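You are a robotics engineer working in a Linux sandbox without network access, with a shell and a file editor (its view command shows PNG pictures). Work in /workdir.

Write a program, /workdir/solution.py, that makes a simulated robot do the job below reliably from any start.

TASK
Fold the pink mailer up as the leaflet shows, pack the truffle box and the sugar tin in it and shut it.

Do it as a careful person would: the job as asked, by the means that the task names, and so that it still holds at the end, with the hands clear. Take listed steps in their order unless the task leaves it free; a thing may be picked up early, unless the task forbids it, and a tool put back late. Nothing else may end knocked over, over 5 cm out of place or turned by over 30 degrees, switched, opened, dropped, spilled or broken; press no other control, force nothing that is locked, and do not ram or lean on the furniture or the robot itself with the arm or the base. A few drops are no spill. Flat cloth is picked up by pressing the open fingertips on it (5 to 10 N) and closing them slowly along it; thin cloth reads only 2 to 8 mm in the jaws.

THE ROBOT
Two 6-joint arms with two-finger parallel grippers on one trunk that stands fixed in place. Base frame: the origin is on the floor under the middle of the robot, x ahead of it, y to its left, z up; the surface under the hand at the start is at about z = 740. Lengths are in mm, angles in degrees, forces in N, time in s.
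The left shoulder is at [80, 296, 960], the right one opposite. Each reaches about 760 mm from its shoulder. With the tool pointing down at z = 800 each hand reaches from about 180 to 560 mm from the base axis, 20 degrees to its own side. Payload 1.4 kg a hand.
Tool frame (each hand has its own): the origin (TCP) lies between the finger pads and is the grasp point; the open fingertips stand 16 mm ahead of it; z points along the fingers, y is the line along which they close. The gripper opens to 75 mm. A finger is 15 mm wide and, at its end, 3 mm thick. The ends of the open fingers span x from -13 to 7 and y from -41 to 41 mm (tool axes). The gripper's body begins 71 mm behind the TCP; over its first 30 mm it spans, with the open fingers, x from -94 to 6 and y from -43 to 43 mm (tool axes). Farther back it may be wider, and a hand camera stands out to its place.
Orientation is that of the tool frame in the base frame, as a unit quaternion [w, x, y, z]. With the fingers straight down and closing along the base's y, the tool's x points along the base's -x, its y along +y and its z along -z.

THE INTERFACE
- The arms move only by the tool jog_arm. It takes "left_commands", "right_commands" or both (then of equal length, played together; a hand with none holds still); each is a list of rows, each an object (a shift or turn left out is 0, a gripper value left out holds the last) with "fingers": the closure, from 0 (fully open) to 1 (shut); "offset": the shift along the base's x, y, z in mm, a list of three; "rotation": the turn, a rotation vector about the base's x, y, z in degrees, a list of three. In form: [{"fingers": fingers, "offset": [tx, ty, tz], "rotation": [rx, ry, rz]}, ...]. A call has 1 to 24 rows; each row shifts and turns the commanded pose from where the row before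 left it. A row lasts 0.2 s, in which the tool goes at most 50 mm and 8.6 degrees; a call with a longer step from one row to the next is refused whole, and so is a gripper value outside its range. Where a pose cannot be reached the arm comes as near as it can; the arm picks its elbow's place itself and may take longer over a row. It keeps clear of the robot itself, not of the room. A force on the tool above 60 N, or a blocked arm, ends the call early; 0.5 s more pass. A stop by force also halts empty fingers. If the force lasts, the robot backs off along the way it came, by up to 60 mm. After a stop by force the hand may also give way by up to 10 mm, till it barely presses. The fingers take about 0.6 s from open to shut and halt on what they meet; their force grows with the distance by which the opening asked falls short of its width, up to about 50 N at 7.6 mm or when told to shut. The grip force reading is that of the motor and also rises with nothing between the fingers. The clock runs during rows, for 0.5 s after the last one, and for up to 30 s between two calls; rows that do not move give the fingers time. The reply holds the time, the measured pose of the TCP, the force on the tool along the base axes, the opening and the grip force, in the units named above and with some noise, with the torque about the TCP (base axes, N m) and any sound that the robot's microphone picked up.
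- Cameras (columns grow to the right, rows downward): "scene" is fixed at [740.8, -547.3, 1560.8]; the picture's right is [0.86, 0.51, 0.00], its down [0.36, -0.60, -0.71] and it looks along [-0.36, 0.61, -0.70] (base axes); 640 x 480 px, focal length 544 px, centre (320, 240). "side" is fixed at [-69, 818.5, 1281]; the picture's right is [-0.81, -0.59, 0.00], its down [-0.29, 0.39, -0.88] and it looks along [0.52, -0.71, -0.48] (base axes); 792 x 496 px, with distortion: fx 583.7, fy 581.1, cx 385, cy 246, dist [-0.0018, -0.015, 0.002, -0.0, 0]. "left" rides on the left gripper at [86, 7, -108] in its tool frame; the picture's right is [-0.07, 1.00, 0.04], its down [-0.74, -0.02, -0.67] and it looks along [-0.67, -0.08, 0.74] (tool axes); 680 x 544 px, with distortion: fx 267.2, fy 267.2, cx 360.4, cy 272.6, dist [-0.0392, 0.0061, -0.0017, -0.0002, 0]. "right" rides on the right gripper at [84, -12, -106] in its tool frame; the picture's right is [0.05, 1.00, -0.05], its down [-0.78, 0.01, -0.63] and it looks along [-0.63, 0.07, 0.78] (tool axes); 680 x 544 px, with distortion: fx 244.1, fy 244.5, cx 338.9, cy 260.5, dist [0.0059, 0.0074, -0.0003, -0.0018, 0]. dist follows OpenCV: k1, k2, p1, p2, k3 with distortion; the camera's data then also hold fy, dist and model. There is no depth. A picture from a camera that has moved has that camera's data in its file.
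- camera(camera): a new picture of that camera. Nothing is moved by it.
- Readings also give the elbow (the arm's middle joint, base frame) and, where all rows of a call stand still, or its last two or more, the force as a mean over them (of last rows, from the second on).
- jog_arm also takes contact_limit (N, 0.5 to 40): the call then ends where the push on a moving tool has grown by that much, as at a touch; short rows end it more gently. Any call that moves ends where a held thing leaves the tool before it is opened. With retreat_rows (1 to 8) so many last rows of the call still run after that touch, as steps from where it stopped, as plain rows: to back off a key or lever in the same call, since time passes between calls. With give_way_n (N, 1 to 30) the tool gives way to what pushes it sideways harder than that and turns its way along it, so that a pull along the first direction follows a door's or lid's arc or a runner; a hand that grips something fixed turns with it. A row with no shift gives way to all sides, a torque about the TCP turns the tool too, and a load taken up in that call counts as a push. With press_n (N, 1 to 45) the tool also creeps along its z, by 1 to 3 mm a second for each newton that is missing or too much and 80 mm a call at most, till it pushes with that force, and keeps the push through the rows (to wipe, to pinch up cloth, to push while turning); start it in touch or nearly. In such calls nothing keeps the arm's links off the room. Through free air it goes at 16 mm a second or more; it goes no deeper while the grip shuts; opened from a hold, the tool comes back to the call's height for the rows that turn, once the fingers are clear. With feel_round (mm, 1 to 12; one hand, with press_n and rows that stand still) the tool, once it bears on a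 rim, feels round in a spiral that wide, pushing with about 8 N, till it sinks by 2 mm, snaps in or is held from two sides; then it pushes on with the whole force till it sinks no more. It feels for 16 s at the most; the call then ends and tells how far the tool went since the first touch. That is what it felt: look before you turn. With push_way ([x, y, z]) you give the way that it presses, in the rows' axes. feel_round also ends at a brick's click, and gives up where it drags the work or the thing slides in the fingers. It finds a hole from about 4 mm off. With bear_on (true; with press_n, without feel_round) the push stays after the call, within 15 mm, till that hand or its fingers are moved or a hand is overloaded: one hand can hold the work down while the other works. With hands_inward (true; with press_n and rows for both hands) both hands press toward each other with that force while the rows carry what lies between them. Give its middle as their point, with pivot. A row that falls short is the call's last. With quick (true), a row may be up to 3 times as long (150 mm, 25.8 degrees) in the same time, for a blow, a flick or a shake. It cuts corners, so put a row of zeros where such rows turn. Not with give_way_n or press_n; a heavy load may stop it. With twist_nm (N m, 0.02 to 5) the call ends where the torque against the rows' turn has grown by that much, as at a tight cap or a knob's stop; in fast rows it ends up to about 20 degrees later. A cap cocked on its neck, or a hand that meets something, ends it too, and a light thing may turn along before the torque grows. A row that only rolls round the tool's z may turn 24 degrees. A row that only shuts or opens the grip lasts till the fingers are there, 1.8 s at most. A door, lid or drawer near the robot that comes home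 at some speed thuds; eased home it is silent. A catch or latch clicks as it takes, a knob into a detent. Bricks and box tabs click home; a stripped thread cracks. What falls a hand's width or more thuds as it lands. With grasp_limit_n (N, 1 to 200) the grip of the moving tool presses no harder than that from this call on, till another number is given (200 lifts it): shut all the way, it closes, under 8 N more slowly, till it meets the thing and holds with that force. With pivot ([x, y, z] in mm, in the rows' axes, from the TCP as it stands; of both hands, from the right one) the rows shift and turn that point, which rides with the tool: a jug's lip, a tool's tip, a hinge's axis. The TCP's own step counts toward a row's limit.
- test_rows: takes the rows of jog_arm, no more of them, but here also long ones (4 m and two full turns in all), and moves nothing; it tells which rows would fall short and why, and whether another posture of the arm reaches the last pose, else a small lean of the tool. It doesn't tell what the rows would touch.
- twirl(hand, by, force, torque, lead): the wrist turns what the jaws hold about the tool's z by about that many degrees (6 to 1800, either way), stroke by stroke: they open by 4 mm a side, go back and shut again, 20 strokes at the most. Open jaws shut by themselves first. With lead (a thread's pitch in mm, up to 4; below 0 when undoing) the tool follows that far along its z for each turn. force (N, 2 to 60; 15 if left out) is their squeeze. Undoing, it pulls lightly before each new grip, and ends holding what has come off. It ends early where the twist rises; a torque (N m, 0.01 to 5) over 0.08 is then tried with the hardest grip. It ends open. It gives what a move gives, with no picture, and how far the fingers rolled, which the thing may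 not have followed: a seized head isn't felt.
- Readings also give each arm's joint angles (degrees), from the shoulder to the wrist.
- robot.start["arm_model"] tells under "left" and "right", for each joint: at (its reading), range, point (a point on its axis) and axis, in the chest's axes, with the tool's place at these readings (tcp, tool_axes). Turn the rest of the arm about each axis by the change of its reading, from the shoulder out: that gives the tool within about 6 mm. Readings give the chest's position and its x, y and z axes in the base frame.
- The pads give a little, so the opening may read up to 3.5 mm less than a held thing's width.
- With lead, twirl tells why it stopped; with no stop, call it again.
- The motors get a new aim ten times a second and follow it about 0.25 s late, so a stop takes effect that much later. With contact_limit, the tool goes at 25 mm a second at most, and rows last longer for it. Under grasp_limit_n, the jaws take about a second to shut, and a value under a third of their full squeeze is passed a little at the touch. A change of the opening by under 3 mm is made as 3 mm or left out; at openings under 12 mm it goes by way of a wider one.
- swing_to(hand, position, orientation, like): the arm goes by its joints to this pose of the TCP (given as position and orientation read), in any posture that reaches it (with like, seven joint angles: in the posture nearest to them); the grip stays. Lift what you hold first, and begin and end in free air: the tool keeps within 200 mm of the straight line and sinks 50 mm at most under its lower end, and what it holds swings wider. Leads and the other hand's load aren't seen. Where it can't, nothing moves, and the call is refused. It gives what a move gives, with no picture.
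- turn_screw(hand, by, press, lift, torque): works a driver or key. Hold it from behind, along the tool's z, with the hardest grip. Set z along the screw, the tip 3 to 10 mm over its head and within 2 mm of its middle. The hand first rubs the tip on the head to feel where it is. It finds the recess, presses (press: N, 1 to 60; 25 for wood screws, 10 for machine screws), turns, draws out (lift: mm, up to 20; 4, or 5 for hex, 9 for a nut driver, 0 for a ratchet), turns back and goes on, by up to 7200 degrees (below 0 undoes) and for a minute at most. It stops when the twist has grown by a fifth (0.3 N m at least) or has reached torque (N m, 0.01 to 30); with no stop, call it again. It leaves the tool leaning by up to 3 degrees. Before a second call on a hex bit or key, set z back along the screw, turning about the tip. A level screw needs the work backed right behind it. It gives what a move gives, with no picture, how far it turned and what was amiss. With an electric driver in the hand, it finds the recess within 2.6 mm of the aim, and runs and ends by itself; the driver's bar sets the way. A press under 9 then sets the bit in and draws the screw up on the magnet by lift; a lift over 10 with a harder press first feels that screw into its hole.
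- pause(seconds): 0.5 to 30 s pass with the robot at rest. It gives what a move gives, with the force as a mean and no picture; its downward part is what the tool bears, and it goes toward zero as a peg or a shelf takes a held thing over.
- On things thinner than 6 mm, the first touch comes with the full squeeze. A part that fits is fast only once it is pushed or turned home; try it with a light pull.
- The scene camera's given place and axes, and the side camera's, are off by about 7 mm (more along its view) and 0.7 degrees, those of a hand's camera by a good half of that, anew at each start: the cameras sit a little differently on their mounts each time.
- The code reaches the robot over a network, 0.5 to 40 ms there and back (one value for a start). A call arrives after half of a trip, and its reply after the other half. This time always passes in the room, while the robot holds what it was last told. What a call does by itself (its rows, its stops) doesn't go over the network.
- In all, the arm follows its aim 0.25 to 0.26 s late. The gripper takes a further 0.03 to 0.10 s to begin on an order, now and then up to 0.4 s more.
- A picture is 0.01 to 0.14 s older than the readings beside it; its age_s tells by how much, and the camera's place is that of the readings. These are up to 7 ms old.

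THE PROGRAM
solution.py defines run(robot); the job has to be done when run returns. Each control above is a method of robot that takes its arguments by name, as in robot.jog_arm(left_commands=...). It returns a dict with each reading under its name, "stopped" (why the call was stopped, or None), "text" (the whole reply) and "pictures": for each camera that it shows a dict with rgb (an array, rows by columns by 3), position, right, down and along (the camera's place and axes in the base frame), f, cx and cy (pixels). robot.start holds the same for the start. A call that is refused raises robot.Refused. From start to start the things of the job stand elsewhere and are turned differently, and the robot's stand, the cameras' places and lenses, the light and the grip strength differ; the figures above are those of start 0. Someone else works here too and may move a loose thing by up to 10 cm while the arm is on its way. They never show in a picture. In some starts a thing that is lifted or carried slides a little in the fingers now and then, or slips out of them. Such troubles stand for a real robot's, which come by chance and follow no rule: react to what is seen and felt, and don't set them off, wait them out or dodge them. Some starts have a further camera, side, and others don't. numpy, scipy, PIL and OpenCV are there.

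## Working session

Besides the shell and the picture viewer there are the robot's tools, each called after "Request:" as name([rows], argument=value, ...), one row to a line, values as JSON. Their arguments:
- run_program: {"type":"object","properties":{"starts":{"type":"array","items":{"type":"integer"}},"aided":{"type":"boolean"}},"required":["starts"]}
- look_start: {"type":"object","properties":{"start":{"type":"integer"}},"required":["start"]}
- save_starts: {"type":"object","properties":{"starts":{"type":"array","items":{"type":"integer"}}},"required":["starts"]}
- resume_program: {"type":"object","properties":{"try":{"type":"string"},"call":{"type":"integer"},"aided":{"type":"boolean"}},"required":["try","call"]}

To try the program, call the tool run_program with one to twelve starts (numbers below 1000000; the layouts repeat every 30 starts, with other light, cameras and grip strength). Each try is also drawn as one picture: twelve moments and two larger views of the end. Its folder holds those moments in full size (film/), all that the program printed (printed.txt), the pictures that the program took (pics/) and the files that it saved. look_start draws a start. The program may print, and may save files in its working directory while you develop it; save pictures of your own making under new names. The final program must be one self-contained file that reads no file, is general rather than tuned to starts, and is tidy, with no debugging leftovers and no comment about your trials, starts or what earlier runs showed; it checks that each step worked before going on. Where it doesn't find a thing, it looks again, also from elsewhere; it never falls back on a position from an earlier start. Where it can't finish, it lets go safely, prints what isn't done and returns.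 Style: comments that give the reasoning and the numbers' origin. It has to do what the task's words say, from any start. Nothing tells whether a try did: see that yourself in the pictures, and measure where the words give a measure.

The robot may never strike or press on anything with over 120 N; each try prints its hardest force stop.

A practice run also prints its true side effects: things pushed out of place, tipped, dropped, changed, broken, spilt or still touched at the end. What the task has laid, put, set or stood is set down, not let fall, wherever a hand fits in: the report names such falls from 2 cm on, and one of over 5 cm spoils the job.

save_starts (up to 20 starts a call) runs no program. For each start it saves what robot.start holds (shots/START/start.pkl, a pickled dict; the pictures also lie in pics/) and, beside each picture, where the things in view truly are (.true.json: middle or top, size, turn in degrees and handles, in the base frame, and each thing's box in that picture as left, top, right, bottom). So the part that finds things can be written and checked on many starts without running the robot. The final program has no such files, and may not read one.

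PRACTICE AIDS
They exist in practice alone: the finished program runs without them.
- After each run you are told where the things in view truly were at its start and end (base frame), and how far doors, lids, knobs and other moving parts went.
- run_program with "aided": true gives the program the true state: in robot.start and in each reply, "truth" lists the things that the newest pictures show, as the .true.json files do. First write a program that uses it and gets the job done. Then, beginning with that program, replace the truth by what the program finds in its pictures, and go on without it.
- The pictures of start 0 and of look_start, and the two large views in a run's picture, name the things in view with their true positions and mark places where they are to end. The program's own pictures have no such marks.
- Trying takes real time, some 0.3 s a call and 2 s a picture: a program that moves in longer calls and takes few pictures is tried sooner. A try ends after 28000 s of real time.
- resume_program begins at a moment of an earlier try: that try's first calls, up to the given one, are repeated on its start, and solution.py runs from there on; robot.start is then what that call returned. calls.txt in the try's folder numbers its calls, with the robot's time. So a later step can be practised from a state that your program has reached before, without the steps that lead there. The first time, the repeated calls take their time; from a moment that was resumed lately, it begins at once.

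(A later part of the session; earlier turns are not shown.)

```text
truly, parts that move: pink mailer left front ear turns from 90 (shut) to 0 (open) degrees: 0 at the start, -72.4 to 149.9 on the way, 89.5 at the end; pink mailer left outer wall turns from 90 (shut) to 0 (open) degrees: 0.1 at the start, -2.1 to 90.4 on the way, 89.6 at the end; pink mailer left wall top turns from 90 (shut) to 0 (open) degrees: -0 at the start, -0 to 94.9 on the way, 93.4 at the end; pink mailer front wall turns from 90 (shut) to 0 (open) degrees: 0 at the start, 0 to 159.4 on the way, 89.5 at the end; pink mailer left inner wall turns from 90 (shut) to 0 (open) degrees: -0 at the start, -0 to 121.1 on the way, 85.9 at the end; pink mailer left back ear turns from 90 (shut) to 0 (open) degrees: -0 at the start, -0 to 149.7 on the way, 89.5 at the end; pink mailer right front ear turns from 90 (shut) to 0 (open) degrees: -0 at the start, -72.4 to 150.2 on the way, 89.5 at the end; pink mailer back wall turns from 90 (shut) to 0 (open) degrees: 0 at the start, -1.2 to 91.1 on the way, 90.8 at the end
not done: press home the lid l=88 tf=92
not done: press home the lid l=86 tf=94
The mailer is folded, packed and shut.

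start 30: the program ran to its end; ended at 1071 s after 571 calls; force stops 0; side effects: none; picture: runs/124_start30/film.png
truly, at the start (base frame, mm): pink mailer middle [398.0, 102.0, 742.0], turned -152.0 degrees; truffle box middle [396.0, 504.0, 751.0], turned -9.0 degrees; pink mailer inside top [399.0, 98.0, 743.0], turned -152.0 degrees; sugar tin middle [480.0, -221.0, 749.0], turned 160.0 degrees; battery middle [398.0, -325.0, 755.0], turned -138.0 degrees; battery middle [370.0, -294.0, 755.0], turned -138.0 degrees; pink mailer front wall middle [355.0, 183.0, 742.0], turned to 0.0 degrees (shut 90.0, open 0.0); battery rest middle [384.0, -310.0, 748.0], turned -138.0 degrees; pink mailer right front ear middle [252.0, 128.0, 742.0], turned to -0.0 degrees (shut 90.0, open 0.0); pink mailer left front ear middle [458.0, 237.0, 742.0], turned to -0.0 degrees (shut 90.0, open 0.0); pink mailer right outer wall middle [285.0, 43.0, 742.0], turned to -0.0 degrees (shut 90.0, open 0.0); pink mailer left outer wall middle [510.0, 161.0, 742.0], turned to -0.0 degrees (shut 90.0, open 0.0); pink mailer right wall top middle [253.0, 25.0, 742.0], turned to -0.0 degrees (shut 90.0, open 0.0); white globe middle [573.0, -340.0, 766.0], turned 17.0 degrees; white globe middle [555.0, -281.0, 766.0], turned 17.0 degrees; pink mailer left wall top middle [543.0, 178.0, 742.0], turned to 0.0 degrees (shut 90.0, open 0.0)
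truly, at the end (base frame, mm): pink mailer middle [415.0, -3.0, 742.0], turned -95.0 degrees; pink mailer inside top [419.0, -4.0, 743.0], turned -95.0 degrees; sugar tin middle [394.0, -15.0, 752.0], turned 130.0 degrees; battery middle [370.0, -294.0, 755.0], turned -138.0 degrees; battery middle [398.0, -325.0, 755.0], turned -138.0 degrees; battery rest middle [384.0, -310.0, 748.0], turned -138.0 degrees; white globe middle [555.0, -281.0, 766.0], turned 17.0 degrees; pink mailer right wall top middle [407.0, -93.0, 809.0], turned to 90.1 degrees (shut 90.0, open 0.0); white globe middle [573.0, -340.0, 766.0], turned 17.0 degrees; pink mailer left wall top middle [423.0, 86.0, 808.0], turned to 93.7 degrees (shut 90.0, open 0.0); copper post middle [174.0, 538.0, 771.0], turned 13.0 degrees; pink mailer right front ear middle [374.0, -90.0, 774.0], turned to 89.5 degrees (shut 90.0, open 0.0); pink mailer right outer wall middle [407.0, -97.0, 775.0], turned to 89.6 degrees (shut 90.0, open 0.0); pink mailer left front ear middle [390.0, 89.0, 774.0], turned to 89.5 degrees (shut 90.0, open 0.0); pink mailer right inner wall middle [408.0, -89.0, 776.0], turned to 89.3 degrees (shut 90.0, open 0.0); pink mailer left outer wall middle [423.0, 90.0, 775.0], turned to 89.6 degrees (shut 90.0, open 0.0)
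truly, parts that move: pink mailer front wall turns from 90 (shut) to 0 (open) degrees: 0 at the start, 0 to 160.9 on the way, 89.4 at the end; pink mailer right front ear turns from 90 (shut) to 0 (open) degrees: -0 at the start, -77.3 to 149.1 on the way, 89.5 at the end; pink mailer left front ear turns from 90 (shut) to 0 (open) degrees: -0 at the start, -77.3 to 148.8 on the way, 89.5 at the end; pink mailer right outer wall turns from 90 (shut) to 0 (open) degrees: -0 at the start, -0 to 90.5 on the way, 89.6 at the end; pink mailer left outer wall turns from 90 (shut) to 0 (open) degrees: -0 at the start, -1.2 to 90.5 on the way, 89.6 at the end; pink mailer right wall top turns from 90 (shut) to 0 (open) degrees: -0 at the start, -0 to 94.9 on the way, 90.1 at the end; pink mailer left wall top turns from 90 (shut) to 0 (open) degrees: 0 at the start, 0 to 94.9 on the way, 93.7 at the end; pink mailer left inner wall turns from 90 (shut) to 0 (open) degrees: 0 at the start, 0 to 124.3 on the way, 85.7 at the end
The mailer is folded, packed and shut.

start 61: the program ran to its end; ended at 1035 s after 573 calls; force stops 0; side effects: none; picture: runs/124_start61/film.png
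truly, at the start (base frame, mm): pink mailer middle [374.0, 33.0, 742.0], turned -112.0 degrees; truffle box middle [504.0, 359.0, 752.0], turned 179.0 degrees; pink mailer inside top [378.0, 31.0, 744.0], turned -112.0 degrees; sugar tin middle [428.0, -298.0, 750.0], turned -97.0 degrees; pink mailer right wall top middle [313.0, -119.0, 742.0], turned to 0.0 degrees (shut 90.0, open 0.0); pink mailer right inner wall middle [299.0, -153.0, 742.0], turned to 0.0 degrees (shut 90.0, open 0.0); pink mailer right outer wall middle [327.0, -85.0, 742.0], turned to -0.0 degrees (shut 90.0, open 0.0); pink mailer right front ear middle [246.0, -41.0, 742.0], turned to -0.0 degrees (shut 90.0, open 0.0); pink mailer right back ear middle [415.0, -109.0, 742.0], turned to 0.0 degrees (shut 90.0, open 0.0); pink mailer left front ear middle [334.0, 175.0, 742.0], turned to -0.0 degrees (shut 90.0, open 0.0); pink mailer front wall middle [289.0, 67.0, 742.0], turned to 0.0 degrees (shut 90.0, open 0.0); pink mailer left outer wall middle [422.0, 150.0, 742.0], turned to -0.0 degrees (shut 90.0, open 0.0); pink mailer left wall top middle [436.0, 184.0, 742.0], turned to -0.0 degrees (shut 90.0, open 0.0); pink mailer back wall middle [460.0, -2.0, 742.0], turned to -0.0 degrees (shut 90.0, open 0.0); pink mailer right lid wing middle [505.0, -136.0, 742.0], turned to 0.0 degrees (shut 90.0, open 0.0); pink mailer left inner wall middle [450.0, 218.0, 742.0], turned to -0.0 degrees (shut 90.0, open 0.0)
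truly, at the end (base frame, mm): pink mailer middle [416.0, -11.0, 742.0], turned -93.0 degrees; sugar tin middle [402.0, -26.0, 753.0], turned -98.0 degrees; white globe middle [418.0, -408.0, 766.0], turned 20.0 degrees; copper post middle [305.0, 462.0, 772.0], turned 39.0 degrees; white globe middle [476.0, -387.0, 766.0], turned 20.0 degrees; white globe middle [439.0, -465.0, 766.0], turned 20.0 degrees; globe holder middle [457.0, -426.0, 747.0], turned -70.0 degrees; battery middle [268.0, -509.0, 756.0], turned -109.0 degrees; white globe middle [497.0, -444.0, 766.0], turned 20.0 degrees; battery middle [308.0, -523.0, 756.0], turned -109.0 degrees; battery rest middle [288.0, -516.0, 748.0], turned -109.0 degrees; pink mailer right wall top middle [411.0, -101.0, 809.0], turned to 91.1 degrees (shut 90.0, open 0.0); pink mailer right outer wall middle [411.0, -104.0, 776.0], turned to 89.6 degrees (shut 90.0, open 0.0); pink mailer left wall top middle [420.0, 79.0, 809.0], turned to 93.6 degrees (shut 90.0, open 0.0); pink mailer right inner wall middle [411.0, -97.0, 776.0], turned to 88.3 degrees (shut 90.0, open 0.0); pink mailer right lid wing middle [413.0, -91.0, 782.0], turned to 94.5 degrees (shut 90.0, open 0.0)
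truly, parts that move: pink mailer right wall top turns from 90 (shut) to 0 (open) degrees: 0 at the start, 0 to 94.7 on the way, 91.1 at the end; pink mailer right inner wall turns from 90 (shut) to 0 (open) degrees: 0 at the start, 0 to 123.6 on the way, 88.3 at the end; pink mailer right outer wall turns from 90 (shut) to 0 (open) degrees: -0 at the start, -0 to 90.5 on the way, 89.6 at the end; pink mailer right front ear turns from 90 (shut) to 0 (open) degrees: -0 at the start, -75.8 to 149.7 on the way, 89.5 at the end; pink mailer right back ear turns from 90 (shut) to 0 (open) degrees: 0 at the start, 0 to 155.4 on the way, 89.5 at the end; pink mailer left front ear turns from 90 (shut) to 0 (open) degrees: -0 at the start, -75.8 to 149.4 on the way, 89.5 at the end; pink mailer front wall turns from 90 (shut) to 0 (open) degrees: 0 at the start, 0 to 160.5 on the way, 89.4 at the end; pink mailer left outer wall turns from 90 (shut) to 0 (open) degrees: -0 at the start, -0.7 to 90.5 on the way, 89.6 at the end
The mailer is folded, packed and shut.

start 32: the program ran to its end; ended at 2121 s after 684 calls; force stops 0; side effects: none; picture: runs/124_start32/film.png
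truly, at the start (base frame, mm): pink mailer middle [419.0, 180.0, 744.0], turned -77.0 degrees; truffle box middle [478.0, 496.0, 753.0], turned -2.0 degrees; pink mailer inside top [423.0, 181.0, 745.0], turned -77.0 degrees; sugar tin middle [639.0, -12.0, 752.0], turned 31.0 degrees; battery middle [407.0, -342.0, 757.0], turned -131.0 degrees; battery middle [437.0, -368.0, 757.0], turned -131.0 degrees; battery rest middle [422.0, -355.0, 750.0], turned -131.0 degrees; copper post middle [315.0, 537.0, 773.0], turned 53.0 degrees; copper post middle [307.0, 606.0, 773.0], turned 22.0 degrees; white globe middle [515.0, -338.0, 767.0], turned -54.0 degrees; white globe middle [549.0, -386.0, 767.0], turned -54.0 degrees; copper post middle [304.0, 693.0, 773.0], turned 24.0 degrees; white globe middle [562.0, -304.0, 767.0], turned -54.0 degrees; globe holder middle [556.0, -345.0, 748.0], turned -144.0 degrees; white globe middle [597.0, -352.0, 767.0], turned -54.0 degrees; pink mailer left inner wall middle [376.0, 375.0, 744.0], turned to -0.0 degrees (shut 90.0, open 0.0)
truly, at the end (base frame, mm): pink mailer middle [405.0, 3.0, 744.0], turned -93.0 degrees; truffle box middle [439.0, 4.0, 756.0], turned -93.0 degrees; pink mailer inside top [409.0, 3.0, 745.0], turned -93.0 degrees; sugar tin middle [390.0, -10.0, 755.0], turned 1.0 degrees; battery middle [407.0, -342.0, 757.0], turned -131.0 degrees; battery middle [437.0, -368.0, 757.0], turned -131.0 degrees; battery rest middle [422.0, -355.0, 750.0], turned -131.0 degrees; white globe middle [515.0, -338.0, 767.0], turned -54.0 degrees; copper post middle [315.0, 537.0, 773.0], turned 53.0 degrees; white globe middle [549.0, -386.0, 767.0], turned -54.0 degrees; pink mailer left wall top middle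 [409.0, 93.0, 811.0], turned to 93.2 degrees (shut 90.0, open 0.0); white globe middle [562.0, -304.0, 767.0], turned -54.0 degrees; pink mailer right wall top middle [400.0, -87.0, 811.0], turned to 92.6 degrees (shut 90.0, open 0.0); globe holder middle [556.0, -345.0, 748.0], turned -144.0 degrees; pink mailer left front ear middle [376.0, 95.0, 776.0], turned to 89.5 degrees (shut 90.0, open 0.0); pink mailer left lid wing middle [406.0, 85.0, 796.0], turned to 89.8 degrees (shut 90.0, open 0.0)
truly, parts that move: pink mailer left inner wall turns from 90 (shut) to 0 (open) degrees: -0 at the start, -0 to 121.8 on the way, 86.2 at the end; pink mailer left wall top turns from 90 (shut) to 0 (open) degrees: -0 at the start, -0 to 94.9 on the way, 93.2 at the end; pink mailer left outer wall turns from 90 (shut) to 0 (open) degrees: -0 at the start, -0 to 90.4 on the way, 89.6 at the end; pink mailer left front ear turns from 90 (shut) to 0 (open) degrees: -0 at the start, -75 to 150.1 on the way, 89.5 at the end; pink mailer left back ear turns from 90 (shut) to 0 (open) degrees: 0 at the start, 0 to 155.8 on the way, 89.5 at the end; pink mailer front wall turns from 90 (shut) to 0 (open) degrees: 0 at the start, 0 to 160.2 on the way, 89.5 at the end; pink mailer back wall turns from 90 (shut) to 0 (open) degrees: -0 at the start, -2.1 to 91.1 on the way, 90.7 at the end; pink mailer left lid wing turns from 90 (shut) to 0 (open) degrees: 0 at the start, 0 to 158.2 on the way, 89.8 at the end
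not done: press home the lid l=82 tf=98
not done: press home the lid l=82 tf=98
not done: press home the lid l=82 tf=98
not done: press home the lid l=82 tf=98
not done: press home the lid l=80 tf=100
Giving up: 5 attempts to press home the lid have failed. Not done: press home the lid.

start 63: the program ran to its end; ended at 1062 s after 568 calls; force stops 0; side effects: none; picture: runs/124_start63/film.png
truly, at the start (base frame, mm): pink mailer middle [455.0, 85.0, 743.0], turned -62.0 degrees; truffle box middle [474.0, 414.0, 752.0], turned -176.0 degrees; pink mailer inside top [458.0, 87.0, 745.0], turned -62.0 degrees; sugar tin middle [438.0, -318.0, 751.0], turned -164.0 degrees; battery middle [381.0, -460.0, 757.0], turned -59.0 degrees; battery middle [417.0, -438.0, 757.0], turned -59.0 degrees; battery rest middle [399.0, -449.0, 749.0], turned -59.0 degrees; pink mailer left front ear middle [319.0, 145.0, 743.0], turned to -0.0 degrees (shut 90.0, open 0.0); pink mailer left outer wall middle [395.0, 197.0, 743.0], turned to -0.0 degrees (shut 90.0, open 0.0); pink mailer left wall top middle [377.0, 230.0, 743.0], turned to -0.0 degrees (shut 90.0, open 0.0); pink mailer left inner wall middle [360.0, 262.0, 743.0], turned to -0.0 degrees (shut 90.0, open 0.0); pink mailer left back ear middle [480.0, 231.0, 743.0], turned to 0.0 degrees (shut 90.0, open 0.0); pink mailer front wall middle [373.0, 42.0, 743.0], turned to 0.0 degrees (shut 90.0, open 0.0); white globe middle [576.0, -421.0, 768.0], turned 48.0 degrees; pink mailer back wall middle [536.0, 129.0, 743.0], turned to -0.0 degrees (shut 90.0, open 0.0); pink mailer left lid wing middle [566.0, 266.0, 743.0], turned to 0.0 degrees (shut 90.0, open 0.0)
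truly, at the end (base frame, mm): pink mailer middle [433.0, -3.0, 743.0], turned -91.0 degrees; truffle box middle [468.0, -1.0, 755.0], turned 89.0 degrees; pink mailer inside top [437.0, -3.0, 745.0], turned -91.0 degrees; sugar tin middle [414.0, -17.0, 754.0], turned -163.0 degrees; battery middle [381.0, -460.0, 757.0], turned -59.0 degrees; battery middle [417.0, -438.0, 757.0], turned -59.0 degrees; battery rest middle [399.0, -449.0, 749.0], turned -59.0 degrees; copper post middle [371.0, 535.0, 773.0], turned -6.0 degrees; pink mailer right wall top middle [431.0, -93.0, 810.0], turned to 90.5 degrees (shut 90.0, open 0.0); pink mailer left wall top middle [435.0, 88.0, 810.0], turned to 93.6 degrees (shut 90.0, open 0.0); pink mailer right front ear middle [398.0, -92.0, 776.0], turned to 89.5 degrees (shut 90.0, open 0.0); pink mailer left front ear middle [402.0, 88.0, 776.0], turned to 89.5 degrees (shut 90.0, open 0.0); white globe middle [576.0, -421.0, 768.0], turned 48.0 degrees; pink mailer right outer wall middle [431.0, -96.0, 777.0], turned to 89.6 degrees (shut 90.0, open 0.0); pink mailer left outer wall middle [435.0, 91.0, 777.0], turned to 89.6 degrees (shut 90.0, open 0.0); pink mailer right inner wall middle [431.0, -89.0, 777.0], turned to 88.9 degrees (shut 90.0, open 0.0)
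truly, parts that move: pink mailer left front ear turns from 90 (shut) to 0 (open) degrees: -0 at the start, -77.7 to 150 on the way, 89.5 at the end; pink mailer left outer wall turns from 90 (shut) to 0 (open) degrees: -0 at the start, -0 to 90.5 on the way, 89.6 at the end; pink mailer left wall top turns from 90 (shut) to 0 (open) degrees: -0 at the start, -0 to 94.9 on the way, 93.6 at the end; pink mailer left inner wall turns from 90 (shut) to 0 (open) degrees: -0 at the start, -0 to 123.6 on the way, 85.8 at the end; pink mailer left back ear turns from 90 (shut) to 0 (open) degrees: 0 at the start, 0 to 156.2 on the way, 89.5 at the end; pink mailer front wall turns from 90 (shut) to 0 (open) degrees: 0 at the start, 0 to 161 on the way, 89.4 at the end; pink mailer back wall turns from 90 (shut) to 0 (open) degrees: -0 at the start, -0.2 to 91.1 on the way, 90.8 at the end; pink mailer left lid wing turns from 90 (shut) to 0 (open) degrees: 0 at the start, 0 to 163.3 on the way, 96.4 at the end
The mailer is folded, packed and shut.

start 64: the program ran to its end; ended at 1205 s after 621 calls; force stops 0; side effects: none; picture: runs/124_start64/film.png
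truly, at the start (base frame, mm): pink mailer middle [333.0, 15.0, 734.0], turned -102.0 degrees; truffle box middle [288.0, 256.0, 743.0], turned -140.0 degrees; pink mailer inside top [337.0, 14.0, 735.0], turned -102.0 degrees; sugar tin middle [386.0, -351.0, 742.0], turned -141.0 degrees; pink mailer right wall top middle [299.0, -145.0, 734.0], turned to 0.0 degrees (shut 90.0, open 0.0); pink mailer right outer wall middle [306.0, -109.0, 734.0], turned to -0.0 degrees (shut 90.0, open 0.0); pink mailer right inner wall middle [291.0, -180.0, 734.0], turned to 0.0 degrees (shut 90.0, open 0.0); pink mailer left outer wall middle [360.0, 140.0, 734.0], turned to -0.0 degrees (shut 90.0, open 0.0); pink mailer right back ear middle [398.0, -117.0, 734.0], turned to 0.0 degrees (shut 90.0, open 0.0); pink mailer left front ear middle [268.0, 148.0, 734.0], turned to -0.0 degrees (shut 90.0, open 0.0); pink mailer left wall top middle [367.0, 176.0, 734.0], turned to -0.0 degrees (shut 90.0, open 0.0); pink mailer right front ear middle [220.0, -79.0, 734.0], turned to -0.0 degrees (shut 90.0, open 0.0); pink mailer front wall middle [243.0, 35.0, 734.0], turned to 0.0 degrees (shut 90.0, open 0.0); pink mailer left inner wall middle [375.0, 211.0, 734.0], turned to -0.0 degrees (shut 90.0, open 0.0); pink mailer left back ear middle [446.0, 110.0, 734.0], turned to 0.0 degrees (shut 90.0, open 0.0); pink mailer back wall middle [424.0, -4.0, 734.0], turned to -0.0 degrees (shut 90.0, open 0.0)
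truly, at the end (base frame, mm): pink mailer middle [418.0, -10.0, 734.0], turned -94.0 degrees; truffle box middle [453.0, -10.0, 746.0], turned 86.0 degrees; pink mailer inside top [422.0, -10.0, 735.0], turned -94.0 degrees; sugar tin middle [403.0, -23.0, 745.0], turned -56.0 degrees; battery middle [348.0, -421.0, 747.0], turned -29.0 degrees; battery middle [328.0, -457.0, 747.0], turned -29.0 degrees; battery rest middle [338.0, -439.0, 740.0], turned -29.0 degrees; white globe middle [500.0, -358.0, 758.0], turned -16.0 degrees; white globe middle [484.0, -417.0, 758.0], turned -16.0 degrees; globe holder middle [522.0, -396.0, 738.0], turned -106.0 degrees; pink mailer right wall top middle [411.0, -100.0, 801.0], turned to 90.8 degrees (shut 90.0, open 0.0); white globe middle [559.0, -374.0, 758.0], turned -16.0 degrees; white globe middle [543.0, -434.0, 758.0], turned -16.0 degrees; pink mailer right front ear middle [378.0, -97.0, 766.0], turned to 89.5 degrees (shut 90.0, open 0.0); pink mailer right outer wall middle [411.0, -103.0, 767.0], turned to 89.6 degrees (shut 90.0, open 0.0); pink mailer right inner wall middle [411.0, -96.0, 768.0], turned to 88.6 degrees (shut 90.0, open 0.0)
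truly, parts that move: pink mailer right wall top turns from 90 (shut) to 0 (open) degrees: 0 at the start, 0 to 94.9 on the way, 90.8 at the end; pink mailer right outer wall turns from 90 (shut) to 0 (open) degrees: -0 at the start, -0 to 90.5 on the way, 89.6 at the end; pink mailer right inner wall turns from 90 (shut) to 0 (open) degrees: 0 at the start, 0 to 123.5 on the way, 88.6 at the end; pink mailer left outer wall turns from 90 (shut) to 0 (open) degrees: -0 at the start, -1.5 to 90.5 on the way, 89.6 at the end; pink mailer right back ear turns from 90 (shut) to 0 (open) degrees: 0 at the start, 0 to 153.4 on the way, 89.5 at the end; pink mailer left front ear turns from 90 (shut) to 0 (open) degrees: -0 at the start, -74.7 to 149.4 on the way, 89.5 at the end; pink mailer left wall top turns from 90 (shut) to 0 (open) degrees: -0 at the start, -0 to 94.9 on the way, 93.8 at the end; pink mailer right front ear turns from 90 (shut) to 0 (open) degrees: -0 at the start, -74.7 to 149.9 on the way, 89.5 at the end
Could not fold the front wall: the hands find no room.
Could not fold the front wall: a move ended early: out of reach.
Could not fold the front wall: a move ended early: out of reach.
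The mailer is folded, packed and shut.

start 40: the program ran to its end; ended at 1049 s after 575 calls; force stops 0; side effects: none; picture: runs/124_start40/film.png
truly, at the start (base frame, mm): pink mailer middle [388.0, 170.0, 739.0], turned -84.0 degrees; truffle box middle [535.0, 441.0, 747.0], turned -115.0 degrees; pink mailer inside top [392.0, 171.0, 740.0], turned -84.0 degrees; sugar tin middle [396.0, -201.0, 747.0], turned -57.0 degrees; pink mailer right front ear middle [309.0, 46.0, 739.0], turned to -0.0 degrees (shut 90.0, open 0.0); copper post middle [171.0, 581.0, 768.0], turned 64.0 degrees; copper post middle [195.0, 621.0, 768.0], turned 13.0 degrees; pink mailer right inner wall middle [408.0, -29.0, 739.0], turned to 0.0 degrees (shut 90.0, open 0.0); pink mailer right wall top middle [404.0, 7.0, 739.0], turned to 0.0 degrees (shut 90.0, open 0.0); pink mailer right outer wall middle [400.0, 44.0, 739.0], turned to -0.0 degrees (shut 90.0, open 0.0); pink mailer front wall middle [296.0, 161.0, 739.0], turned to 0.0 degrees (shut 90.0, open 0.0); copper post middle [210.0, 696.0, 768.0], turned 10.0 degrees; pink mailer right back ear middle [490.0, 64.0, 739.0], turned to -0.0 degrees (shut 90.0, open 0.0); pink mailer left inner wall middle [368.0, 370.0, 739.0], turned to -0.0 degrees (shut 90.0, open 0.0); copper post middle [218.0, 763.0, 768.0], turned -12.0 degrees; pink mailer left wall top middle [372.0, 334.0, 739.0], turned to -0.0 degrees (shut 90.0, open 0.0)
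truly, at the end (base frame, mm): pink mailer middle [411.0, -6.0, 739.0], turned -94.0 degrees; truffle box middle [445.0, -6.0, 750.0], turned 86.0 degrees; pink mailer inside top [415.0, -7.0, 740.0], turned -94.0 degrees; sugar tin middle [394.0, -21.0, 750.0], turned -60.0 degrees; battery middle [456.0, -418.0, 752.0], turned -101.0 degrees; battery rest middle [476.0, -422.0, 745.0], turned -101.0 degrees; battery middle [497.0, -426.0, 752.0], turned -101.0 degrees; pink mailer right wall top middle [404.0, -96.0, 806.0], turned to 91.5 degrees (shut 90.0, open 0.0); pink mailer left wall top middle [417.0, 83.0, 805.0], turned to 93.7 degrees (shut 90.0, open 0.0); pink mailer right front ear middle [371.0, -94.0, 771.0], turned to 89.5 degrees (shut 90.0, open 0.0); pink mailer right outer wall middle [404.0, -100.0, 772.0], turned to 89.6 degrees (shut 90.0, open 0.0); pink mailer right inner wall middle [405.0, -93.0, 773.0], turned to 87.9 degrees (shut 90.0, open 0.0); pink mailer right lid wing middle [406.0, -87.0, 778.0], turned to 94.1 degrees (shut 90.0, open 0.0); pink mailer left front ear middle [384.0, 86.0, 771.0], turned to 89.5 degrees (shut 90.0, open 0.0); white globe middle [588.0, -314.0, 763.0], turned 23.0 degrees; pink mailer right back ear middle [436.0, -99.0, 770.0], turned to 89.5 degrees (shut 90.0, open 0.0)
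truly, parts that move: pink mailer right front ear turns from 90 (shut) to 0 (open) degrees: -0 at the start, -68.2 to 149.9 on the way, 89.5 at the end; pink mailer right inner wall turns from 90 (shut) to 0 (open) degrees: 0 at the start, 0 to 125.4 on the way, 87.9 at the end; pink mailer right wall top turns from 90 (shut) to 0 (open) degrees: 0 at the start, 0 to 94.9 on the way, 91.5 at the end; pink mailer right outer wall turns from 90 (shut) to 0 (open) degrees: -0 at the start, -0.3 to 90.5 on the way, 89.6 at the end; pink mailer front wall turns from 90 (shut) to 0 (open) degrees: 0 at the start, 0 to 158 on the way, 89.4 at the end; pink mailer right back ear turns from 90 (shut) to 0 (open) degrees: -0 at the start, -0 to 155.1 on the way, 89.5 at the end; pink mailer left inner wall turns from 90 (shut) to 0 (open) degrees: -0 at the start, -0 to 125.4 on the way, 85.7 at the end; pink mailer left wall top turns from 90 (shut) to 0 (open) degrees: -0 at the start, -0 to 94.9 on the way, 93.7 at the end
The mailer is folded, packed and shut.

start 41: the program ran to its end; ended at 1215 s after 646 calls; force stops 0; side effects: none; picture: runs/124_start41/film.png
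truly, at the start (base frame, mm): pink mailer middle [529.0, 84.0, 746.0], turned 108.0 degrees; truffle box middle [642.0, 374.0, 755.0], turned 49.0 degrees; pink mailer inside top [525.0, 83.0, 748.0], turned 108.0 degrees; sugar tin middle [501.0, -196.0, 755.0], turned -176.0 degrees; copper post middle [302.0, 638.0, 776.0], turned 20.0 degrees; copper post middle [338.0, 523.0, 776.0], turned -15.0 degrees; copper post middle [340.0, 664.0, 776.0], turned -28.0 degrees; pink mailer tuck flap middle [272.0, 0.0, 746.0], turned to -0.0 degrees (shut 90.0, open 0.0); pink mailer left lid wing middle [387.0, -75.0, 746.0], turned to 0.0 degrees (shut 90.0, open 0.0); pink mailer lid middle [354.0, 27.0, 746.0], turned to -0.0 degrees (shut 90.0, open 0.0); copper post middle [358.0, 754.0, 776.0], turned 18.0 degrees; pink mailer right lid wing middle [321.0, 128.0, 746.0], turned to 0.0 degrees (shut 90.0, open 0.0); pink mailer left back ear middle [478.0, -55.0, 746.0], turned to 0.0 degrees (shut 90.0, open 0.0); pink mailer back wall middle [441.0, 55.0, 746.0], turned to -0.0 degrees (shut 90.0, open 0.0); pink mailer right back ear middle [406.0, 166.0, 746.0], turned to 0.0 degrees (shut 90.0, open 0.0); napkin holder middle [553.0, 678.0, 760.0], turned -82.0 degrees
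truly, at the end (base frame, mm): pink mailer middle [414.0, -3.0, 746.0], turned -91.0 degrees; truffle box middle [445.0, -1.0, 758.0], turned -91.0 degrees; pink mailer inside top [418.0, -3.0, 748.0], turned -91.0 degrees; sugar tin middle [392.0, -18.0, 758.0], turned -150.0 degrees; battery middle [337.0, -403.0, 759.0], turned -69.0 degrees; battery middle [373.0, -390.0, 759.0], turned -69.0 degrees; battery rest middle [355.0, -397.0, 752.0], turned -69.0 degrees; white globe middle [480.0, -351.0, 769.0], turned 45.0 degrees; copper post middle [338.0, 523.0, 776.0], turned -15.0 degrees; white globe middle [521.0, -310.0, 769.0], turned 45.0 degrees; white globe middle [520.0, -392.0, 769.0], turned 45.0 degrees; globe holder middle [521.0, -351.0, 750.0], turned -45.0 degrees; white globe middle [561.0, -351.0, 769.0], turned 45.0 degrees; pink mailer right wall top middle [412.0, -94.0, 813.0], turned to 91.1 degrees (shut 90.0, open 0.0); pink mailer left wall top middle [415.0, 87.0, 813.0], turned to 93.7 degrees (shut 90.0, open 0.0); pink mailer right front ear middle [379.0, -93.0, 779.0], turned to 89.5 degrees (shut 90.0, open 0.0)
truly, parts that move: pink mailer tuck flap turns from 90 (shut) to 0 (open) degrees: -0 at the start, -0.2 to 125.2 on the way, 88.1 at the end; pink mailer left lid wing turns from 90 (shut) to 0 (open) degrees: 0 at the start, -1 to 160.4 on the way, 94.7 at the end; pink mailer lid turns from 90 (shut) to 0 (open) degrees: -0 at the start, -22.7 to 91.5 on the way, 91.5 at the end; pink mailer right lid wing turns from 90 (shut) to 0 (open) degrees: 0 at the start, 0 to 157.1 on the way, 92.7 at the end; pink mailer left back ear turns from 90 (shut) to 0 (open) degrees: 0 at the start, 0 to 158.4 on the way, 89.5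 at the end; pink mailer back wall turns from 90 (shut) to 0 (open) degrees: -0 at the start, -2 to 91.1 on the way, 90.8 at the end; pink mailer right back ear turns from 90 (shut) to 0 (open) degrees: 0 at the start, 0 to 153.7 on the way, 89.5 at the end; pink mailer right inner wall turns from 90 (shut) to 0 (open) degrees: 0 at the start, 0 to 127.1 on the way, 88.3 at the end
The mailer is folded, packed and shut.

start 42: the program ran to its end; ended at 854 s after 465 calls; force stops 0; side effects: none; picture: runs/124_start42/film.png
truly, at the start (base frame, mm): pink mailer middle [448.0, 84.0, 736.0], turned -155.0 degrees; truffle box middle [331.0, 350.0, 745.0], turned -98.0 degrees; pink mailer inside top [450.0, 80.0, 737.0], turned -155.0 degrees; sugar tin middle [456.0, -245.0, 744.0], turned -103.0 degrees; pink mailer right inner wall middle [266.0, 0.0, 736.0], turned to -0.0 degrees (shut 90.0, open 0.0); pink mailer right wall top middle [299.0, 16.0, 736.0], turned to -0.0 degrees (shut 90.0, open 0.0); pink mailer right back ear middle [380.0, -47.0, 736.0], turned to -0.0 degrees (shut 90.0, open 0.0); pink mailer right outer wall middle [333.0, 31.0, 736.0], turned to -0.0 degrees (shut 90.0, open 0.0); pink mailer right front ear middle [304.0, 118.0, 736.0], turned to -0.0 degrees (shut 90.0, open 0.0); pink mailer front wall middle [409.0, 168.0, 736.0], turned to 0.0 degrees (shut 90.0, open 0.0); pink mailer right lid wing middle [428.0, -128.0, 736.0], turned to 0.0 degrees (shut 90.0, open 0.0); copper post middle [355.0, 447.0, 765.0], turned -23.0 degrees; pink mailer left front ear middle [516.0, 215.0, 736.0], turned to -0.0 degrees (shut 90.0, open 0.0); pink mailer back wall middle [487.0, 0.0, 736.0], turned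 to -0.0 degrees (shut 90.0, open 0.0); copper post middle [321.0, 496.0, 765.0], turned 4.0 degrees; pink mailer lid middle [525.0, -83.0, 736.0], turned to -0.0 degrees (shut 90.0, open 0.0)
truly, at the end (base frame, mm): pink mailer middle [383.0, -5.0, 771.0], turned -87.0 degrees; truffle box middle [331.0, 350.0, 745.0], turned -98.0 degrees; sugar tin middle [413.0, -320.0, 744.0], turned -102.0 degrees; copper post middle [355.0, 447.0, 765.0], turned -23.0 degrees; pink mailer left inner wall middle [420.0, 160.0, 834.0], turned to 23.9 degrees (shut 90.0, open 0.0); copper post middle [321.0, 496.0, 765.0], turned 4.0 degrees; pink mailer right inner wall middle [443.0, -153.0, 840.0], turned to 28.2 degrees (shut 90.0, open 0.0); pink mailer right wall top middle [422.0, -145.0, 812.0], turned to 2.7 degrees (shut 90.0, open 0.0); pink mailer left wall top middle [401.0, 143.0, 808.0], turned to 1.9 degrees (shut 90.0, open 0.0); copper post middle [337.0, 543.0, 765.0], turned -21.0 degrees; pink mailer right front ear middle [380.0, -97.0, 821.0], turned to 87.0 degrees (shut 90.0, open 0.0); pink mailer right outer wall middle [405.0, -120.0, 791.0], turned to 46.6 degrees (shut 90.0, open 0.0); battery middle [421.0, -505.0, 749.0], turned -63.0 degrees; battery middle [386.0, -522.0, 749.0], turned -63.0 degrees; pink mailer left outer wall middle [389.0, 114.0, 789.0], turned to 40.7 degrees (shut 90.0, open 0.0); battery rest middle [403.0, -513.0, 742.0], turned -63.0 degrees
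truly, parts that move: pink mailer right inner wall turns from 90 (shut) to 0 (open) degrees: -0 at the start, -0 to 53.9 on the way, 28.2 at the end; pink mailer right wall top turns from 90 (shut) to 0 (open) degrees: -0 at the start, -0 to 14.1 on the way, 2.7 at the end; pink mailer right back ear turns from 90 (shut) to 0 (open) degrees: -0 at the start, -0 to 154.6 on the way, 87.4 at the end; pink mailer right outer wall turns from 90 (shut) to 0 (open) degrees: -0 at the start, -0 to 90.4 on the way, 46.6 at the end; pink mailer right front ear turns from 90 (shut) to 0 (open) degrees: -0 at the start, -74 to 149.6 on the way, 87 at the end; pink mailer front wall turns from 90 (shut) to 0 (open) degrees: 0 at the start, 0 to 159.9 on the way, 83.5 at the end; pink mailer right lid wing turns from 90 (shut) to 0 (open) degrees: 0 at the start, 0 to 0.4 on the way, 0.4 at the end; pink mailer left front ear turns from 90 (shut) to 0 (open) degrees: -0 at the start, -74 to 149.1 on the way, 85 at the end
not done: fold the front wall fw=80 lfe=-1 rfe=-1
not done: lift the right inner wall riw=1
Could not close the right side: the mailer is not as it was expected.
Trying again: the mailer is not as it was expected.
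Trying again: the mailer is not as it was expected.
Giving up: the mailer is not as it was expected. Not done: close the right side, close the left side, pack the truffle box, pack the sugar tin, fold the right lid wing, fold the left lid wing, fold the tuck flap, tuck in the lid, press home the lid.

start 44: the program ran to its end; ended at 1027 s after 562 calls; force stops 0; side effects: none; picture: runs/124_start44/film.png
truly, at the start (base frame, mm): pink mailer middle [457.0, 47.0, 746.0], turned -65.0 degrees; truffle box middle [415.0, 395.0, 755.0], turned -93.0 degrees; pink mailer inside top [461.0, 49.0, 748.0], turned -65.0 degrees; sugar tin middle [663.0, -290.0, 754.0], turned -116.0 degrees; copper post middle [328.0, 472.0, 776.0], turned 14.0 degrees; copper post middle [359.0, 549.0, 776.0], turned -2.0 degrees; copper post middle [311.0, 611.0, 776.0], turned -12.0 degrees; battery middle [457.0, -506.0, 759.0], turned -90.0 degrees; copper post middle [338.0, 705.0, 776.0], turned -29.0 degrees; battery rest middle [476.0, -506.0, 752.0], turned -90.0 degrees; battery middle [496.0, -506.0, 759.0], turned -90.0 degrees; white globe middle [553.0, -398.0, 769.0], turned 23.0 degrees; pink mailer left inner wall middle [374.0, 229.0, 746.0], turned to -0.0 degrees (shut 90.0, open 0.0); white globe middle [576.0, -451.0, 769.0], turned 23.0 degrees; napkin holder middle [522.0, 618.0, 760.0], turned -84.0 degrees; pink mailer left wall top middle [389.0, 196.0, 746.0], turned to -0.0 degrees (shut 90.0, open 0.0)
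truly, at the end (base frame, mm): pink mailer middle [421.0, -7.0, 746.0], turned -92.0 degrees; truffle box middle [454.0, -4.0, 758.0], turned -92.0 degrees; pink mailer inside top [425.0, -7.0, 748.0], turned -92.0 degrees; sugar tin middle [403.0, -24.0, 757.0], turned -119.0 degrees; copper post middle [328.0, 472.0, 776.0], turned 14.0 degrees; copper post middle [359.0, 549.0, 776.0], turned -2.0 degrees; battery middle [457.0, -506.0, 759.0], turned -90.0 degrees; white globe middle [553.0, -398.0, 769.0], turned 23.0 degrees; pink mailer right wall top middle [418.0, -97.0, 813.0], turned to 92.3 degrees (shut 90.0, open 0.0); battery rest middle [476.0, -506.0, 752.0], turned -90.0 degrees; battery middle [496.0, -506.0, 759.0], turned -90.0 degrees; pink mailer right front ear middle [385.0, -96.0, 779.0], turned to 89.5 degrees (shut 90.0, open 0.0); pink mailer left wall top middle [424.0, 83.0, 813.0], turned to 93.7 degrees (shut 90.0, open 0.0); pink mailer right outer wall middle [418.0, -101.0, 780.0], turned to 89.6 degrees (shut 90.0, open 0.0); pink mailer right inner wall middle [418.0, -94.0, 780.0], turned to 87.1 degrees (shut 90.0, open 0.0); pink mailer left front ear middle [391.0, 84.0, 779.0], turned to 89.5 degrees (shut 90.0, open 0.0)
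truly, parts that move: pink mailer left inner wall turns from 90 (shut) to 0 (open) degrees: -0 at the start, -0 to 123.5 on the way, 85.7 at the end; pink mailer left wall top turns from 90 (shut) to 0 (open) degrees: -0 at the start, -0.1 to 95.1 on the way, 93.7 at the end; pink mailer left outer wall turns from 90 (shut) to 0 (open) degrees: -0 at the start, -0.1 to 90.5 on the way, 89.6 at the end; pink mailer left back ear turns from 90 (shut) to 0 (open) degrees: 0 at the start, 0 to 156.2 on the way, 89.5 at the end; pink mailer left front ear turns from 90 (shut) to 0 (open) degrees: -0 at the start, -77.9 to 149.6 on the way, 89.5 at the end; pink mailer left lid wing turns from 90 (shut) to 0 (open) degrees: 0 at the start, 0 to 164.6 on the way, 97.4 at the end; pink mailer front wall turns from 90 (shut) to 0 (open) degrees: 0 at the start, 0 to 161.1 on the way, 89.4 at the end; pink mailer right front ear turns from 90 (shut) to 0 (open) degrees: -0 at the start, -77.9 to 149.6 on the way, 89.5 at the end
The mailer is folded, packed and shut.
```

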